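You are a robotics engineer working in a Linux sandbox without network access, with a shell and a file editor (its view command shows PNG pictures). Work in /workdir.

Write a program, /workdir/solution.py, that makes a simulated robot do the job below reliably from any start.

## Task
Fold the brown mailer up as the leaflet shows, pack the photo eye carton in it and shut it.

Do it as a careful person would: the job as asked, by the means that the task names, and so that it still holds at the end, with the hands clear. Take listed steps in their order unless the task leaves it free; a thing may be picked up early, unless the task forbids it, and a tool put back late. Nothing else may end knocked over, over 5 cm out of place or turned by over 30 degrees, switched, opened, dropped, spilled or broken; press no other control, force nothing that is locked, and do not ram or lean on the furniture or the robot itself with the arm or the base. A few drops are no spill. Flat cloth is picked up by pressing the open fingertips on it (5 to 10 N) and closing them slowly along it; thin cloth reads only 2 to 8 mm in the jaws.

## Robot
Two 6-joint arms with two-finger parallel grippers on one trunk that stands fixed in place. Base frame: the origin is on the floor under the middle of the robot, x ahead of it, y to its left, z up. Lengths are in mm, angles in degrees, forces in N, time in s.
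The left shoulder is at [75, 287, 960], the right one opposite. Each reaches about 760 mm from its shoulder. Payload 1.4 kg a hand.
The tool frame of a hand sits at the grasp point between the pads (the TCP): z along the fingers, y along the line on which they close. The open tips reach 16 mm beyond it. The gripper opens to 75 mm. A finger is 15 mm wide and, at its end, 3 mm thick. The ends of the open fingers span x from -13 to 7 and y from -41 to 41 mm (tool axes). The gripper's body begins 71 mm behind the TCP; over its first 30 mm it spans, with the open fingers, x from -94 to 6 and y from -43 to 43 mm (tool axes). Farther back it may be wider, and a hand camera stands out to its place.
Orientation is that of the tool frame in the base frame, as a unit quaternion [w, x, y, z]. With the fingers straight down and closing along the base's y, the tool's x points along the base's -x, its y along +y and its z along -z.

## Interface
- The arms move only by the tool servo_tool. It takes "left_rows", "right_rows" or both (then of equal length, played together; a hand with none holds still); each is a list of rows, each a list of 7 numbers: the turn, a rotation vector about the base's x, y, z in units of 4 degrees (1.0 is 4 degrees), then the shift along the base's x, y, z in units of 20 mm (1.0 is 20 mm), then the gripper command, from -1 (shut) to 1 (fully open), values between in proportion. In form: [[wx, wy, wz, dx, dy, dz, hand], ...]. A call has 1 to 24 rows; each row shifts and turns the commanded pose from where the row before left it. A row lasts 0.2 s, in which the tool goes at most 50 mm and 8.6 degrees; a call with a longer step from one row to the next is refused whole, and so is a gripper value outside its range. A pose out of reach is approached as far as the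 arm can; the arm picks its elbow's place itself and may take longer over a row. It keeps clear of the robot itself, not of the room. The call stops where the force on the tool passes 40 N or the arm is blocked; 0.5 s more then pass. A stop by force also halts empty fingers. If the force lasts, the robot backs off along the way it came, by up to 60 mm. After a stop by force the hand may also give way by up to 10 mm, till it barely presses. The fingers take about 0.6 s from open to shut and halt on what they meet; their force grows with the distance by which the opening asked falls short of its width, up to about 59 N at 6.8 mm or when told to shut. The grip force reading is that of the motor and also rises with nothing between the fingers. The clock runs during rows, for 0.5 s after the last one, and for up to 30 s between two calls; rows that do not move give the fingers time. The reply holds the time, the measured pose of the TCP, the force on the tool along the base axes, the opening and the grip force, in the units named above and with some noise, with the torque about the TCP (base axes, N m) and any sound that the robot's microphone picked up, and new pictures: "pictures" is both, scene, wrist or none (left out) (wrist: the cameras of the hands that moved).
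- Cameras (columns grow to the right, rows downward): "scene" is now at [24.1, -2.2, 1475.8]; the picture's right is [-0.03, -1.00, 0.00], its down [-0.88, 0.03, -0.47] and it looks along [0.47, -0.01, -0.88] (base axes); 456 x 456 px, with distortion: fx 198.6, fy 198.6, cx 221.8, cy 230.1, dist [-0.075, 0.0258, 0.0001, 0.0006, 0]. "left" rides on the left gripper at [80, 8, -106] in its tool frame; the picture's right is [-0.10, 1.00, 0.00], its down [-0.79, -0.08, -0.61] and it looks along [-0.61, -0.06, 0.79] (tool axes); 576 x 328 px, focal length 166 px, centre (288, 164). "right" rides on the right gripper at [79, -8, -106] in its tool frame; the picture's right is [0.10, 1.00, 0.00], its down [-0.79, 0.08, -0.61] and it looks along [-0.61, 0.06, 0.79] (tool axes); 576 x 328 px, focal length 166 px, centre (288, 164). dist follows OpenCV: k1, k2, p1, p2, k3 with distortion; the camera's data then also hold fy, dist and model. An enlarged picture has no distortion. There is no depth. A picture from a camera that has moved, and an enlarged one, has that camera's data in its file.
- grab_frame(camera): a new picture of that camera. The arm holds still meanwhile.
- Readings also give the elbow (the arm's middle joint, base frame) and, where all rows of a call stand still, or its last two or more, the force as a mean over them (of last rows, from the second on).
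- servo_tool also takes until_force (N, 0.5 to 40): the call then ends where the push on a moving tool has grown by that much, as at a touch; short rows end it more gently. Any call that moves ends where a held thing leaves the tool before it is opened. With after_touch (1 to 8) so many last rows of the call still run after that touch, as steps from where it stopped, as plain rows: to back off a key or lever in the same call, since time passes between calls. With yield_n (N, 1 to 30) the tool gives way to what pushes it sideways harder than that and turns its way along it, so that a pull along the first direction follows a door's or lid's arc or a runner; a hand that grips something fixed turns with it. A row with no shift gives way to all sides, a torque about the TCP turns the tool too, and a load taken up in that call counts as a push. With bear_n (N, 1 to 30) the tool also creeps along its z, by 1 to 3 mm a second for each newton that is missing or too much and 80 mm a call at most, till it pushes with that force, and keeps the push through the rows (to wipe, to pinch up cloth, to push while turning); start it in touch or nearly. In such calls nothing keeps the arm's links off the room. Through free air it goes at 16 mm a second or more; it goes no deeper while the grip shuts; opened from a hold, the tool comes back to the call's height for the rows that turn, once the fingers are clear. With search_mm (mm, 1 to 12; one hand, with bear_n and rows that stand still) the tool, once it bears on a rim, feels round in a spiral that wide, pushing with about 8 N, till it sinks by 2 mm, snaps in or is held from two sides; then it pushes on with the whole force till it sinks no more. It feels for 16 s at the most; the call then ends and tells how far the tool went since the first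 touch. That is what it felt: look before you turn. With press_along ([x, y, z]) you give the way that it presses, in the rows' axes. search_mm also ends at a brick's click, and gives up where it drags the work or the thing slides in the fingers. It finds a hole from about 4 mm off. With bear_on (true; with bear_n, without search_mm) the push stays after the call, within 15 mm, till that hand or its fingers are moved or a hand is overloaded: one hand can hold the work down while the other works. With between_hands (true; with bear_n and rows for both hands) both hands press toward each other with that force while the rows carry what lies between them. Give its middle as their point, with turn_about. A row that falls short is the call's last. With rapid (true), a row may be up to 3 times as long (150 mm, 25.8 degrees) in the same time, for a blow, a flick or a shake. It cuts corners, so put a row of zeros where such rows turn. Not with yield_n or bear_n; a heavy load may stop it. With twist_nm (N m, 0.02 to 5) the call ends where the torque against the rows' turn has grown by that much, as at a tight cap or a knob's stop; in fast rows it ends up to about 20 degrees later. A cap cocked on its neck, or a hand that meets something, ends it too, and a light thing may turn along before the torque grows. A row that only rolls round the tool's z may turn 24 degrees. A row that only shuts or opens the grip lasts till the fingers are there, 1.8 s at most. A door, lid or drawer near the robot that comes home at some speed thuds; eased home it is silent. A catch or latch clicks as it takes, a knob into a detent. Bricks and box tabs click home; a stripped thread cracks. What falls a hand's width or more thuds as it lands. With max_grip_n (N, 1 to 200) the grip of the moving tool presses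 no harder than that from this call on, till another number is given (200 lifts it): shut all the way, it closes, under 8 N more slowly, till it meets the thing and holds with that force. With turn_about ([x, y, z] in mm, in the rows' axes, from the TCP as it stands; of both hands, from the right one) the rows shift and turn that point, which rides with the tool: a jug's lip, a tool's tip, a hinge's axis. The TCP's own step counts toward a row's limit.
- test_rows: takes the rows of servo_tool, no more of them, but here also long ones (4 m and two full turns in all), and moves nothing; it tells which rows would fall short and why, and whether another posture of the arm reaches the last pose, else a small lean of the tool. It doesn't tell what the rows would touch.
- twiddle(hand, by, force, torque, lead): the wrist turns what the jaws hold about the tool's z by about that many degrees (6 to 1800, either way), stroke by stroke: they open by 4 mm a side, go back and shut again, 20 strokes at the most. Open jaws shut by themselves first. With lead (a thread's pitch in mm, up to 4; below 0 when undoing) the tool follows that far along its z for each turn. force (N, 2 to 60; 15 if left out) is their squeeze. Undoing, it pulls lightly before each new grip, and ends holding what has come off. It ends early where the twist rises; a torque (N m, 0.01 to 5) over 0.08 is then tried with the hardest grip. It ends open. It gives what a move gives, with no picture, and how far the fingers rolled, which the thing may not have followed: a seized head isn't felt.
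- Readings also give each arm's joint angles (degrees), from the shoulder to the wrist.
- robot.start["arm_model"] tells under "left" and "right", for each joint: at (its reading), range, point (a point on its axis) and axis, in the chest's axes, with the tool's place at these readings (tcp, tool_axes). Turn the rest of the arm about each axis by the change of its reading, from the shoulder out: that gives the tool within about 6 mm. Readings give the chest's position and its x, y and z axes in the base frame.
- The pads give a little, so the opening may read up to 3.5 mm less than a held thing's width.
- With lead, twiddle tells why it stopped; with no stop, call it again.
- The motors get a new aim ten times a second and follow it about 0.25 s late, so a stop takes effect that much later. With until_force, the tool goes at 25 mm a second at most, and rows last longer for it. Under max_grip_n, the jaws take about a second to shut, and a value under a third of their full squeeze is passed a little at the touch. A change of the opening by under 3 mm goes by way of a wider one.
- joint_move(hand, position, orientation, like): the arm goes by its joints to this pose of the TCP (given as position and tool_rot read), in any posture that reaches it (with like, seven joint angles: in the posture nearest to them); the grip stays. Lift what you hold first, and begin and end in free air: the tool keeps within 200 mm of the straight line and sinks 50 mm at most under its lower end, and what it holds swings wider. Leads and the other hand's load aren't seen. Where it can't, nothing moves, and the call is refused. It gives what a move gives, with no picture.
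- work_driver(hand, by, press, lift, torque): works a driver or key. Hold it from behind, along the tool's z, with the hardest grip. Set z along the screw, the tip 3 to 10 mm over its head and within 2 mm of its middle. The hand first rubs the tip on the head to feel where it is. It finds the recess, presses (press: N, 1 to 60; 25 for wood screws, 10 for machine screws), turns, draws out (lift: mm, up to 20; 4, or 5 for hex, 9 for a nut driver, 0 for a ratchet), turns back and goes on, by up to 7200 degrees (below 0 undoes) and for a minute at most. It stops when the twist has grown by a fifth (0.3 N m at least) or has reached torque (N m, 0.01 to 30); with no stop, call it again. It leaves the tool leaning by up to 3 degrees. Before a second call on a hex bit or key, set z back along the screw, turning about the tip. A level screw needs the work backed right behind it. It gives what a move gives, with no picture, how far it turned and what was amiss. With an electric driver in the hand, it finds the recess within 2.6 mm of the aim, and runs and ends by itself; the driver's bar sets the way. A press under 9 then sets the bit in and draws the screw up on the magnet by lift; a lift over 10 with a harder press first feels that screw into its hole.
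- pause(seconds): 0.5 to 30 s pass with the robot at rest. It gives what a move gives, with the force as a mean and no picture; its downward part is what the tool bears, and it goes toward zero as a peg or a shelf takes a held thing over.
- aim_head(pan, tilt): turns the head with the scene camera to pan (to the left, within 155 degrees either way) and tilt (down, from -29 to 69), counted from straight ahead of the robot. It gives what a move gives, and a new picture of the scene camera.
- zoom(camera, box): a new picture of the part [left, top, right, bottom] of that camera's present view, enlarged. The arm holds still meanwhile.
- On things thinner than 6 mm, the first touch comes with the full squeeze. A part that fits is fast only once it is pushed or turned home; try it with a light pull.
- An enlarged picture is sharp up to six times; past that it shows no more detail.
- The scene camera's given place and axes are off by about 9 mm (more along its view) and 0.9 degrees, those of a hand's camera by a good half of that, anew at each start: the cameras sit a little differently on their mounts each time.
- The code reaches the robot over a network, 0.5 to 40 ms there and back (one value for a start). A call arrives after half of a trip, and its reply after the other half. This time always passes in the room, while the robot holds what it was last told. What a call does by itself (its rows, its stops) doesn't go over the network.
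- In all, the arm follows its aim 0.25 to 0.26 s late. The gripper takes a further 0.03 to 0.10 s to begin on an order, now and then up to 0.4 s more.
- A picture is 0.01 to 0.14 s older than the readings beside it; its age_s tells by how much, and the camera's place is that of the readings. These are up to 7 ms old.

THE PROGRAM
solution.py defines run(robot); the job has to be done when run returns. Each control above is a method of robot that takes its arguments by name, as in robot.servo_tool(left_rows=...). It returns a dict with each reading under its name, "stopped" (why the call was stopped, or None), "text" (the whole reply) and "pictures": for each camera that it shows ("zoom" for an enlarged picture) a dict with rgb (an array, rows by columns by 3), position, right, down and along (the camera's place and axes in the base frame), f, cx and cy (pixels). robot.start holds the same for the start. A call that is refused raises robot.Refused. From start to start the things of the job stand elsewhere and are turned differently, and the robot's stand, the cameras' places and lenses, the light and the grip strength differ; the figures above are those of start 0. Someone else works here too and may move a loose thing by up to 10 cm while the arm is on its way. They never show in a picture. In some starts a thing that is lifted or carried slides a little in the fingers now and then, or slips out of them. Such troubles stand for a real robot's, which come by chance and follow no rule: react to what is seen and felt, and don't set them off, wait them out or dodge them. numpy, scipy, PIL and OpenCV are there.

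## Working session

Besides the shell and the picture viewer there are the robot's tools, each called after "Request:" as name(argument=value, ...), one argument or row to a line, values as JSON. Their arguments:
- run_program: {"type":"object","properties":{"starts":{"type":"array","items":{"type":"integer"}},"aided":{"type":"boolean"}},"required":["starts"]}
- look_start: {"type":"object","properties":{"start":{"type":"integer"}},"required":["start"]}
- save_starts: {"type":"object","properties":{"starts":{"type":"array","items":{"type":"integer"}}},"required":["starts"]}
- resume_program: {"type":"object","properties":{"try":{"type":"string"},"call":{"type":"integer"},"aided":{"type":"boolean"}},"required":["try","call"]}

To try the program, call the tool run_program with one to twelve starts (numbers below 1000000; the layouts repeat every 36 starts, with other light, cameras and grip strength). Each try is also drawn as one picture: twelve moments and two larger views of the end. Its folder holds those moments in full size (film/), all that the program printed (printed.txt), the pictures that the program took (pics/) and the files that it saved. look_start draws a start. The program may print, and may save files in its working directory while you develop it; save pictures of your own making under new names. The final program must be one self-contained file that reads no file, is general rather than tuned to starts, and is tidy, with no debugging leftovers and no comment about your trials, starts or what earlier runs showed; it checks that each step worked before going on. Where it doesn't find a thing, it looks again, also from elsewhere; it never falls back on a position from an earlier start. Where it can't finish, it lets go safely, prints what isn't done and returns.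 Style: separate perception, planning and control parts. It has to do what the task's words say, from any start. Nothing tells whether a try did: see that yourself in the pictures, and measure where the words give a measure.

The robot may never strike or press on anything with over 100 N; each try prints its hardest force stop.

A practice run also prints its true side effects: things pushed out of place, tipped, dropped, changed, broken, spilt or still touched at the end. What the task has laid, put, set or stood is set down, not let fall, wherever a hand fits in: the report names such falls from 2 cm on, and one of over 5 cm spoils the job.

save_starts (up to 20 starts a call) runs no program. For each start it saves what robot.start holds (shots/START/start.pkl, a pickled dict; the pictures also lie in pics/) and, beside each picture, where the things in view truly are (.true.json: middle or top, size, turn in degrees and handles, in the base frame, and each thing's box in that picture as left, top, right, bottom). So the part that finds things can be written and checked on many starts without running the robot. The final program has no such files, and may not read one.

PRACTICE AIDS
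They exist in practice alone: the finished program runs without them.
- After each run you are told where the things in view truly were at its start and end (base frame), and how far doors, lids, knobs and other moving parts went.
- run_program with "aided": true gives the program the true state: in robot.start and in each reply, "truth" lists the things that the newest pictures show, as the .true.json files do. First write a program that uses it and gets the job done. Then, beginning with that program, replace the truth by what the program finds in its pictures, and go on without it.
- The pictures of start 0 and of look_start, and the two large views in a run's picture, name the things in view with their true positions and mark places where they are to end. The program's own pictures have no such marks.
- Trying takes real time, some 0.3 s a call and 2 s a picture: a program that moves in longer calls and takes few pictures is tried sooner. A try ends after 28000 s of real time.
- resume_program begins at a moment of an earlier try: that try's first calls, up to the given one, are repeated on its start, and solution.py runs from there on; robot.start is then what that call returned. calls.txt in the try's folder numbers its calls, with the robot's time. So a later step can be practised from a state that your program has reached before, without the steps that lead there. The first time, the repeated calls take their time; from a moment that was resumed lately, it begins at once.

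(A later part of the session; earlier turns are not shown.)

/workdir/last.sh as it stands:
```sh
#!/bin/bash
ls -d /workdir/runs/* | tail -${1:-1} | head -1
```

```bash
cd /workdir; cut -c1-170 $(./last.sh)/log.txt | tail -n +12
```

```text
 #201 l [ 72.2 -15.6  54.5] e [ 0.2 -5.6 -3.5] 0d o50.2 g0 
 #202 l [ 76.2 -13.9  29.7] e [-0.3 -7.9  1.7] 1d o40.7 g0 
 #203 l [ 81.  -12.5  23.8] e [-0.5 -6.5  3.8] 1d o31.5 g1 
 #204 l [89.6 -9.7 26. ] e [-0.9 -3.7 -0.7] 0d o9.5 g19 
 #205 l [ 90.8 -12.5  19.2] e [ 0.3 -6.5  1.2] 1d o9.6 g20 
 #206 l [ 91.3 -11.9   7.5] e [ 3.8 -5.9 -4.5] 1d o18.4 g0 
   #207 ! heard: click, click
 #207 l [90.8 -6.5  9.6] e [ 0.3 -0.5 -0.8] 1d o9.5 g32 
 #208 l [90.7 -9.3  5.5] e [ 0.2 -3.3  3.9] 1d o9.3 g30 
 #209 l [92.  -7.3  9.5] e [ 4.5 -1.3 -2.5] 1d o19.2 g0 
 #210 l [201.8 -10.9 122.4] e [ 1.8 -0.9 -2.6] 2d o35.5 g0 
#211 look lock_side 0.88 err[0.  0.9]-0.0 mv[ 1. -0.]0 B86/85 LF89/90 LB90/? Lo89/90
== #211 tuck_ears_r t65
#215 look pinch_front 0.98 err[0.2 1.5]0.0 mv[-0. -2.]0 
#222 look pinch_front 0.94 err[-0.3  1. ]-0.2 mv[ 0. -2.]-0 F89/89
#226 look bring 0.77 err[-0.7  2.1]-0.2 mv[ 0. -3.]0 F87/90
#240 look tuck_ears 0.82 err[-0.7  1.8]-0.1 mv[ 1. -2.]0 B85/84 RF80/80 RB89/?
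== #240 lock_side_r t128
 #241 l [-29.  -57.3 125.7] e [-4.2 -0.8 -0.7] 2d o2.2 g57 
 #242 l [ 45.6 -65.3  25.3] e [-1.9 -7.6  0.6] 2d o2.2 g57 
#243 look lock_side 0.81 err[-1.1  2.4]0.3 mv[ 2. -7.]1 Ro19/?
 #246 r [217.6   7.1  15.7] e [-0.4 -0.9  0.7] 1d o0.1 g44 
 #247 r [182.    6.7  35.3] e [ 2.  -1.3 -4.7] 1d o0.1 g44 
 #248 r [97.  -3.1 94.7] e [-1.  -3.1 -0.8] 1d o0.1 g43 
 #249 r [115.5  67.   84. ] e [11.9 -6.3 -9. ] 5d o75.0 g0 
 #250 r [108.4  11.9  91.3] e [ 4.9  6.5 -1.7] 1d o75.1 g1 
 #251 r [ 99.3 -16.6  93.6] e [ 2.3 -0.6 -1.4] 2d o0.3 g42 
 #252 r [77.  -5.  74.7] e [16.2 11.   3.2] 4d o0.3 g42 
 #253 r [77.2 -7.7 55.6] e [ 5.2  2.3 -2.4] 1d o50.5 g0 
 #254 r [71.2 -6.7 31.9] e [-5.3 -0.7  3.9] 1d o40.8 g0 
 #255 r [74.  -5.2 26.5] e [-7.5  0.8  6.5] 2d o32.9 g1 
 #256 r [86.3 -6.4 28.7] e [-4.2 -0.4 -0.8] 1d o9.5 g27 
 #257 r [87.5 -8.8 25.6] e [-3.  -2.8  4.9] 1d o9.5 g26 
 #258 r [ 89.9 -10.2   6.6] e [ 2.4 -4.2 -5.4] 1d o19.2 g0 
   #259 ! heard: click, click
 #259 r [87.5 -8.7  8.7] e [-3.  -2.7 -0.9] 1d o9.6 g29 
 #260 r [88.3 -9.9  7.7] e [-2.2 -3.9  7. ] 0d o9.4 g27 
 #261 r [ 89.5 -11.4   8.2] e [ 2.  -5.4 -3.8] 1d o19.1 g0 
 #262 r [199.5  -7.8 123.9] e [-0.5  2.2 -1.1] 2d o35.2 g0 
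#263 look lock_side 0.83 err[-1.   2.1]-0.3 mv[-2.  0.]0 B89/89 RF90/90 RB90/? Ro89/?
== #263 halted
calls 263 real 193s cpu 8s sim 478s
```

```bash
cd /workdir; ls; wc -l src/*
```

```text
build.py
data
dev
last.sh
pics
runs
sh2.sh
shots
show.sh
solution.py
src
start0
tools
v
   107 src/a_geom.py
   164 src/b_card.py
   139 src/c_arm.py
   354 src/d_see.py
   564 src/e_strokes.py
   258 src/f_places.py
   224 src/g_ctl.py
   426 src/h_job.py
  2236 total
REVISED LAW: unbroken crease stiff (~15Nmm/deg/180mm, breaks at ~12deg/180Nmm), broken crease SOFT k~1.44 (0.008/mm), friction ~3deg, rest~.6*(max-24)+3.5 ; lid crease stays straight when pushing lid. 134->63, 91->32 (gravity). Pitch trick works (run 050), push over works (051) but floor tips unless tip slides toward hinge.
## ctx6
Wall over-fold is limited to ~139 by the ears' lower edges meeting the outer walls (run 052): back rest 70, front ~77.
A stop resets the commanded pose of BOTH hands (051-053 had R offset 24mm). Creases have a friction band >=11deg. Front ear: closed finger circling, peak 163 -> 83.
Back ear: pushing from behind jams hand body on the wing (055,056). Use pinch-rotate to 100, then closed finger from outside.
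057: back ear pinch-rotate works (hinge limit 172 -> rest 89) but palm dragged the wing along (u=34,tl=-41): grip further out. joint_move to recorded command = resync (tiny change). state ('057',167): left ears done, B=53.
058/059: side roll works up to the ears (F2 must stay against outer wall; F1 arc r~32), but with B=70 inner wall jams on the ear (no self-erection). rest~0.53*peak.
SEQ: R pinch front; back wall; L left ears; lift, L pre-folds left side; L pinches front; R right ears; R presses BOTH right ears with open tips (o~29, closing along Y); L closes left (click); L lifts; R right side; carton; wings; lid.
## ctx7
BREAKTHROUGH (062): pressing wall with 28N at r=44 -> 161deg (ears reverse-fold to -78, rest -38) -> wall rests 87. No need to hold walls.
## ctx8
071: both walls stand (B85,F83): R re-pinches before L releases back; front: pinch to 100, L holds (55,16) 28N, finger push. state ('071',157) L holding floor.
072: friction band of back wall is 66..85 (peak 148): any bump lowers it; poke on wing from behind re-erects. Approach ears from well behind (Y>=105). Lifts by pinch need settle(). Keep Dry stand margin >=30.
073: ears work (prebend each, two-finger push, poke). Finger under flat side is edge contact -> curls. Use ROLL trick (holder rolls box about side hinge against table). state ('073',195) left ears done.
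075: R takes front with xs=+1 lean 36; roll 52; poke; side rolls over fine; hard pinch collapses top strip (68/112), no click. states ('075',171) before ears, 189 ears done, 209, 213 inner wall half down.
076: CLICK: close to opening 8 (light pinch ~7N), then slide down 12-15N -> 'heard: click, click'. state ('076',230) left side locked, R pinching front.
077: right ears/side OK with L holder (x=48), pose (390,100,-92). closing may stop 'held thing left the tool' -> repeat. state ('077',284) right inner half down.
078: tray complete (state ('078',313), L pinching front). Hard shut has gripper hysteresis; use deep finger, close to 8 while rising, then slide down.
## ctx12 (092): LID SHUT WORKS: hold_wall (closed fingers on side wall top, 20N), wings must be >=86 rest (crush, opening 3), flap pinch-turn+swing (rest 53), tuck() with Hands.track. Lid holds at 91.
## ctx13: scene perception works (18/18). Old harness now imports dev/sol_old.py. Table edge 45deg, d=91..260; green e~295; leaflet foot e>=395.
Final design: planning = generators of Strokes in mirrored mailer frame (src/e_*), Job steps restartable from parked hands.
```

```bash
cd /workdir; cat src/h_job.py
```

```text
# ----------------------------------------------------------------------------------- the job

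WORK_AREA = vec(470, 40, TABLE)
GLANCES = (0, 62), (25, 55), (-25, 55)
LOOSE_CREASES = 'back', 'front', 'left outer', 'right outer'


def require(condition, complaint):
    if not condition:
        raise Failure(complaint)


class Job:
    """The steps of the job. Each one checks its result and can be begun anew with parked hands."""

    def __init__(self, robot):
        self.hands = Hands(robot)
        self.eyes = Eyes(robot, self.hands)
        self.mailer = self.carton = self.planner = self.places = None
        self.holder = self.grip = self.leaning_hand = None
        self.left_to_do = [
            ('find the mailer and the carton', 'survey'), ('learn where the hands are', 'calibrate'),
            ('make room for the work', 'make_room'), ('crease the front and back walls', 'crease_walls'),
            ('stand the back wall up', 'raise_back'), ('stand the front wall up', 'raise_front'),
            *[(f'{text} on the {hand}', step, hand) for hand in HANDS
              for text, step in (('fold the ears in', 'tuck_ears'), ('lock the side wall', 'lock_side'))],
            ('pack the carton', 'pack'), *[(f'fold the {hand} wing', 'fold_wing', hand) for hand in HANDS],
            ('fold the flap', 'fold_flap'), ('shut the lid', 'shut_lid')]

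    def work(self):
        while self.left_to_do:
            self.attempt(*self.left_to_do[0])
            self.left_to_do.pop(0)

    def attempt(self, text, step, *arguments, tries=4):
        for count in range(tries):
            try:
                if count and self.mailer:
                    self.look(search=True)
                return getattr(self, step)(*arguments)
            except Failure as failure:
                print(f'Trouble in the step "{text}": {failure}.')
                self.withdraw()
        raise Failure(text)

    def withdraw(self):
        """Let go of everything and park both hands."""
        for hand in sorted(HANDS, key=lambda hand: hand in (self.holder, self.leaning_hand)):
            for _ in range(3):
                try:
                    self.hands.back_off(hand)
                    self.hands.park(hand)
                    break
                except Failure:
                    continue
        self.holder = self.leaning_hand = None

    def play(self, *strokes):
        self.hands.play(placed(chain(*strokes), self.mailer.place))

    def own_tip(self, hand):
        return self.mailer.place.local(self.hands.tip(hand)) * vec(SIGN[hand], 1, 1)

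    # Looking

    def fits(self, expected, doubtful, search):
        """Fits of the mailer's model, ever less trusting: as expected, with loose creases, anywhere near."""
        start, changed = self.mailer.bent(expected), tuple(expected)
        loose = [name for name in NAMES if name.split()[-1] in CREASE_SCAN and name in (*LOOSE_CREASES, *changed, *doubtful)]
        if not search:
            view = self.eyes.scene(np.vstack([start.points(), self.mailer.points()]), 30)
            yield measure_mailer(view, start, changed, doubtful)
            yield measure_mailer(view, self.mailer, changed, loose)
        wide = self.eyes.scene(start.points(), 140)
        for shape, scanned in ((start, doubtful), (self.mailer, loose)):
            shape = search_mailer(wide, shape, 130, np.arange(-45, 46, 5))
            yield measure_mailer(self.eyes.scene(shape.points(), 30), shape, changed, scanned)

    def look(self, expected=None, doubtful=(), search=False):
        """Measure the mailer anew, starting from the expected angles; doubtful creases are scanned."""
        best, top = None, 0.15
        for mailer, quality in self.fits(expected or {}, doubtful, search):
            if quality > top:
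                best, top = mailer, quality + 0.06
            if top > 0.66:
                break
        require(best, 'the mailer does not look as it should')
        self.mailer = best

    def find_blank(self):
        wide = self.eyes.scene(WORK_AREA[None], 520)
        mailer = search_mailer(wide, Mailer(Place(*WORK_AREA[:2], 0), {}), 330, np.arange(-180, 180, 5))
        close = self.eyes.scene(mailer.points(), 45)
        mailer, _ = fit_mailer(close, mailer, {})
        found = locate_camera(close, mailer.place, vec(12, 12, 12, 0.9, 0.9, 0.9))
        if found:
            self.eyes.learn(found[0])
            self.mailer = mailer
        return found

    def find_carton(self, floor=0.0):
        """Find the yellow carton: where it was, then on the whole table, then with the head turned."""
        home = self.hands.reply['head pan, tilt']
        for glance in ('near', 'wide', *GLANCES[1:]):
            if glance in GLANCES:
                self.eyes.aim(*glance)
            near = glance == 'near' and self.carton
            view = self.eyes.scene(self.carton.corners(), 130) if near else self.eyes.scene(WORK_AREA[None], 620)
            carton, miss = find_carton(view, view.yellow, floor)
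            if carton and (not near or miss > 2.5):
                view = self.eyes.scene(carton.corners(), 70)
                carton, miss = find_carton(view, view.yellow, floor)
            if glance in GLANCES:
                self.eyes.aim(*home)
            if miss < 6:
                self.carton = carton
                return
        raise Failure('the photo eye carton is not to be seen')

    def survey(self):
        self.hands.park(*HANDS)
        for glance in (None, *GLANCES):
            if glance:
                self.eyes.aim(*glance)
            if self.find_blank():
                break
        require(self.mailer, 'the mailer is not to be seen')
        wide = self.eyes.scene(self.mailer.place.world([(0, 0, 0)]) + vec(110, -60, 0), 470)
        edge, (green, _) = find_edge(wide, self.mailer.place), find_carton(wide, wide.green)
        require(edge, 'the edge of the table is not to be seen')
        self.planner = Planner(self.hands.arms, edge, find_leaflet(wide, self.mailer, edge), [green] if green else [])
        self.find_carton()

    def calibrate(self, chosen=slice(None)):
        """Fit each arm's errors to what its camera sees of the flat blank."""
        for hand, arm in self.hands.arms.items():
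            place, sightings = self.mailer.place, []
            for goal in list(self.planner.lookouts(hand, place))[chosen]:
                self.hands.play([stroke(hand, goal, speed=35, spin=7), stroke(hand, goal)])
                view, mount = self.eyes.wrist(hand)
                found = locate_camera(view, place, vec(15, 15, 15, 4, 4, 4))
                if found:
                    weight = np.linalg.inv(np.linalg.cholesky(found[1] + np.diag(vec(0.5, 0.5, 0.4, 0.09, 0.09, 0.08) ** 2)))
                    sightings.append(Sighting(self.hands.joints(hand), self.hands.lead(hand), mount, view.position,
                                              view.rot, weight))
                    arm.learn(arm.sightings + sightings)
            self.hands.play([stroke(hand, raised(self.hands.goal[hand], 70), speed=35)])
            self.hands.park(hand)
            self.look()
            unmoved = np.abs(self.mailer.place.values() - place.values()).max() < 2.5
            arm.sightings += sightings if unmoved else []
            arm.learn(arm.sightings)
            require(len(arm.sightings) >= 4, 'the hand did not get enough views of the blank')

    # Sliding and holding

    def slide_carton(self, target):
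        start = self.carton.place
        outline = self.carton._replace(place=Place(0, 0, 0)).shell() - TABLE * EZ
        route = self.planner.route(outline, start, target)
        paths = {'right': self.planner.pressing('right', route, (0, 0, self.carton.size[2]), 24, force=5)[0]}
        self.hands.hover(paths, 90, 45)
        view, _ = self.eyes.wrist('right')
        seen, _ = find_carton(view, view.yellow)
        if seen and np.linalg.norm(seen.place.origin - start.origin) < 15:
            self.hands.drag(paths)
        else:
            self.hands.hover(paths, 90)
        self.hands.park('right')
        self.find_carton()

    def make_room(self):
        """Plan the places of the work, and slide the carton aside if it is in their way."""
        for _ in range(3):
            self.places, margin = self.planner.places(self.mailer.place, [self.carton])
            if margin > 0.75:
                return
            places, better = self.planner.places(self.mailer.place, [])
            if better < margin + 0.2:
                return
            shapes = [self.mailer] + [Mailer(places[name], stage.angles) for name, stage in self.planner.stages.items()]
            self.slide_carton(self.planner.spare_spot(self.carton, np.vstack([shape.points(RIM[::3]) for shape in shapes])))
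        self.places, _ = self.planner.places(self.mailer.place, [self.carton])

    def slide_to_edge(self):
        """Slide the blank till its front wall overhangs the table."""
        target = self.places['scoop']
        for _ in range(6):
            start = self.mailer.place
            rim = self.planner.edge.beyond(start.world((SCOOP_GRIP.x, -109.3, 0)))
            if abs(rim + OVERHANG) < 7 and np.abs((start.values() - target.values()) * vec(1, 1, 4)).max() < 18:
                return
            route = self.planner.route(card_points(self.mailer.angles, RIM[::4]), start, target, [self.carton])
            paths = self.planner.drag_blank(route, [self.carton])
            self.hands.hover(paths, 100, 30)
            self.look()
            if np.linalg.norm(self.mailer.place.origin - start.origin) < 12:
                self.hands.drag(paths)
                self.mailer = self.mailer._replace(place=target)
            else:
                self.hands.hover(paths, 100)
            self.hands.park(*HANDS)
            self.look(search=True)
        raise Failure('the blank does not slide to the edge')

    def check_grip(self):
        """Make sure that the holder still pinches the front wall, and note where."""
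        rot, shift = panel_poses(self.mailer.angles)['front']
        x, y, z = (self.own_tip(self.holder) - shift) @ rot
        require(0.8 < self.hands.opening(self.holder) < 5 and abs(z) < 8 and -104 < y < -66,
                'the front wall is not between the fingers')
        self.grip = self.grip._replace(x=x, y=y)

    def let_go(self):
        hand = self.holder or self.leaning_hand
        if hand:
            self.play(leave_front(hand, self.grip, self.mailer.angle('front')) if self.holder else leave_wall(hand))
            self.holder = self.leaning_hand = None
            self.hands.park(hand)

    def pinch_front(self, hand, stage):
        """Get the front wall between the fingers; a flat one is scooped up at the table's edge."""
        self.let_go()
        self.look()
        self.grip, angle = SCOOP_GRIP if stage == 'walls' else HOLD_GRIP[hand], self.mailer.angle('front')
        if angle < 38:
            self.slide_to_edge()
            if abs(self.mailer.angle('back')) + abs(angle) < 5:
                self.calibrate(slice(1, None, 2))
                self.slide_to_edge()
            self.holder = hand
            self.play(scoop_front())
            self.look({'front': 52})
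        else:
            self.holder, end = hand, 90 if angle > 70 else angle
            self.play(take_front(hand, self.grip, angle), [stroke(hand, front_grip(self.grip, end, 6))])
            self.look({'front': end})
        self.check_grip()

    def bring(self, stage, hand):
        """Hold the mailer by its front wall at the place of a stage."""
        if self.holder != hand:
            self.pinch_front(hand, stage)
        start, target = self.mailer.place, self.places[stage]
        if np.abs((start.values() - target.values()) * vec(1, 1, 3)).max() > 16:
            angle = 55 if self.mailer.angle('front') < 75 else 90
            self.hands.park(OTHER[hand])
            hold = front_grip(self.grip, angle)
            outline = card_points(self.mailer.angles, RIM[::4])
            self.hands.play(carry(hand, hold, self.planner.route(outline, start, target, [self.carton], hand, hold)))
            self.mailer = self.mailer._replace(place=target)
            self.look({'front': angle - 1})
            self.check_grip()

    def lean_on(self, hand):
        """Hold the tray by a side wall at its last place."""
        if self.leaning_hand != hand:
            self.let_go()
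            self.hands.park(*HANDS)
            self.look()
            self.leaning_hand = hand
            self.play(hold_wall(hand))
            self.look()
            require(abs(self.own_tip(hand)[2] - WALL_HOLD[hand].tip[2]) < 7, 'the hand has missed the side wall')

    # Folding

    def crease_walls(self):
        self.bring('walls', 'right')
        self.play(pitch_floor(self.grip))
        self.look({'front': 70, 'back': 30}, ['back'])
        require(self.mailer.angle('back') > 15, 'the back wall is not creased')
        self.check_grip()

    def raise_back(self):
        self.bring('walls', 'right')
        self.play(push_back_over(self.grip, self.mailer.angle('back')))
        self.play(crush_back(self.grip, self.own_tip('left')))
        self.look({'front': 92, 'back': 85, 'left back ear': -20, 'right back ear': -20}, ['back'])
        require(self.mailer.angle('back') > 72, 'the back wall does not stand')
        self.check_grip()

    def raise_front(self):
        self.bring('walls', 'right')
        self.play(push_front_over(self.grip))
        self.holder = None
        self.look({'front': 130})
        self.play(crush_front(self.own_tip('right')))
        self.hands.park(*HANDS)
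        ears = [f'{hand} front ear' for hand in HANDS]
        self.look({'front': 85, **dict.fromkeys(ears, -12)}, ['front', *ears])
        require(self.mailer.angle('front') > 69, 'the front wall does not stand')

    def tuck_ears(self, hand):
        ears = [f'{hand} {wall} ear' for wall in ('front', 'back')]
        self.bring(hand, OTHER[hand])
        self.play(fold_ears(hand, self.mailer.angle(ears[0])))
        self.look({ear: 80 for ear in ears}, ['back', *ears])
        require(min(map(self.mailer.angle, ears)) > 55, 'an ear sticks out')
        self.check_grip()

    def lock_side(self, hand):
        outer, clicks = f'{hand} outer', self.hands.clicks
        self.bring(hand, OTHER[hand])
        if self.mailer.angle(outer) < 12:
            self.play(roll_box(self.holder, self.grip))
            self.look({outer: 21}, [outer])
            self.check_grip()
            require(self.mailer.angle(outer) > 12, 'the side wall is not creased')
        if self.mailer.angle(f'{hand} inner') < 30:
            self.play(raise_side(hand), stand_lid_up(hand), bend_side_in(hand))
        else:
            self.play(regain_side(hand))
        self.mailer = self.mailer.bent(side_angles(hand, locked=False))
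        self.play(roll_side_in(hand))
        for _ in range(4):
            if self.hands.clicks == clicks:
                self.play(squeeze_side(hand, self.own_tip(hand)[2]))
                self.play(rub_side_down(hand, self.own_tip(hand)[2]))
        self.play(leave_side(hand))
        self.look({**side_angles(hand, self.hands.clicks > clicks), 'back': 85}, [outer])
        if self.hands.clicks == clicks and self.mailer.angle(outer) > 80:
            self.play(press_side_top(hand))
            self.look(side_angles(hand, self.hands.clicks > clicks), [outer])
        require(self.hands.clicks > clicks and self.mailer.angle(outer) > 80, 'the tabs have not clicked home')

    # Packing and shutting

    def carton_is_packed(self):
        view = self.eyes.scene(self.mailer.points(), 30)
        carton, miss = find_carton(view, view.yellow, 2 * HALF)
        return carton and miss < 8 and (np.abs(self.mailer.place.local(carton.corners()))[:, :2] < (92, 62)).all()

    def reach_carton(self):
        """Bring the open hand over the carton; gives the goals to grip it, carry it and set it down."""
        for _ in range(5):
            self.find_carton()
            grip, drop, margin = self.planner.transfer(self.carton, self.mailer)
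            via, room = self.planner.carrying(grip, drop, self.mailer)
            if min(margin, room) < 0.25:
                self.slide_carton(self.planner.spare_spot(self.carton, self.mailer.points(RIM[::3]), 470))
                continue
            self.hands.play([stroke('right', raised(grip, 70), speed=30, spin=8, settle=3)])
            view, _ = self.eyes.wrist('right')
            seen, miss = find_carton(view, view.yellow)
            if miss < 10 and np.linalg.norm(seen.place.origin - self.carton.place.origin) < 12:
                return moved(grip, *(seen.place.origin - self.carton.place.origin)), via, drop
            self.hands.park('right')
        raise Failure('the hand does not get at the carton')

    def pack(self):
        def held():
            return self.hands.opening('right') > width - 4.5

        if self.holder:
            self.bring('lid', self.holder)
            self.let_go()
        self.hands.park(*HANDS)
        self.look()
        if self.carton_is_packed():
            return
        grip, via, drop = self.reach_carton()
        drop, width = to_own(drop, self.mailer.place, 'right'), self.carton.size[1]
        way = way_into_tray(drop)
        try:
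            self.hands.play(grip_carton(grip, width, via))
            self.look()
            require(held(), 'the carton is not between the fingers')
            self.play(lower_carton(way, drop, width))
            require(self.own_tip('right')[2] < drop.tip[2] + 16, 'the carton does not go down into the tray')
        except Failure:
            if held():
                now = self.hands.anchor('right')._replace(force=NO_FORCE)
                self.hands.play(lower_carton([raised(now, TABLE + 85 - now.tip[2]), raised(via, 30)], grip, width))
                self.hands.play(leave_carton(grip))
            raise
        self.play(leave_carton(drop, way[::-1]))
        self.hands.park('right')
        self.look()
        require(self.carton_is_packed(), 'the carton does not lie in the tray')

    def lid_angles(self):
        return {name: self.mailer.angle(name) for name in ('back', 'lid')}

    def fold_wing(self, hand):
        wing = f'{hand} wing'
        self.lean_on(OTHER[hand])
        self.look(doubtful=[wing])
        if self.mailer.angle(wing) < 25:
            self.play(bend_wing(hand, self.lid_angles()))
        self.play(crush_wing(hand, self.lid_angles(), max(self.mailer.angle(wing), 47)))
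        self.hands.park(hand)
        self.look({wing: 92}, [wing])
        require(self.mailer.angle(wing) > 72, 'the wing sticks out')

    def fold_flap(self):
        self.lean_on('left')
        self.play(bend_flap('right', self.lid_angles(), max(self.mailer.angle('flap'), 0)))
        self.hands.park('right')
        self.look({'flap': 56, 'lid': 3, 'back': 87}, ['lid'])
        require(self.mailer.angle('flap') > 35, 'the flap is not creased')

    def shut_lid(self):
        def now():
            return to_own(self.hands.anchor('right'), self.mailer.place, 'right')

        self.lean_on('left')
        self.play(lower_lid('right', sum(self.lid_angles().values()) - 90, self.mailer.angle('flap')))
        self.play(enter_flap('right', now()))
        self.play(press_lid('right', now()))
        self.hands.park('right')
        self.let_go()
        self.look({'back': 90, 'lid': 90, 'flap': 90}, ['lid'])
        require(sum(self.lid_angles().values()) > 174, 'the lid does not stay shut')


def run(robot):
    job = Job(robot)
    try:
        job.work()
        print('The mailer is folded, packed and shut.')
    except (Failure, robot.Refused) as trouble:
        job.withdraw()
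        print(f'Gave up ({trouble}). Not done:', '; '.join(step[0] for step in job.left_to_do))
```

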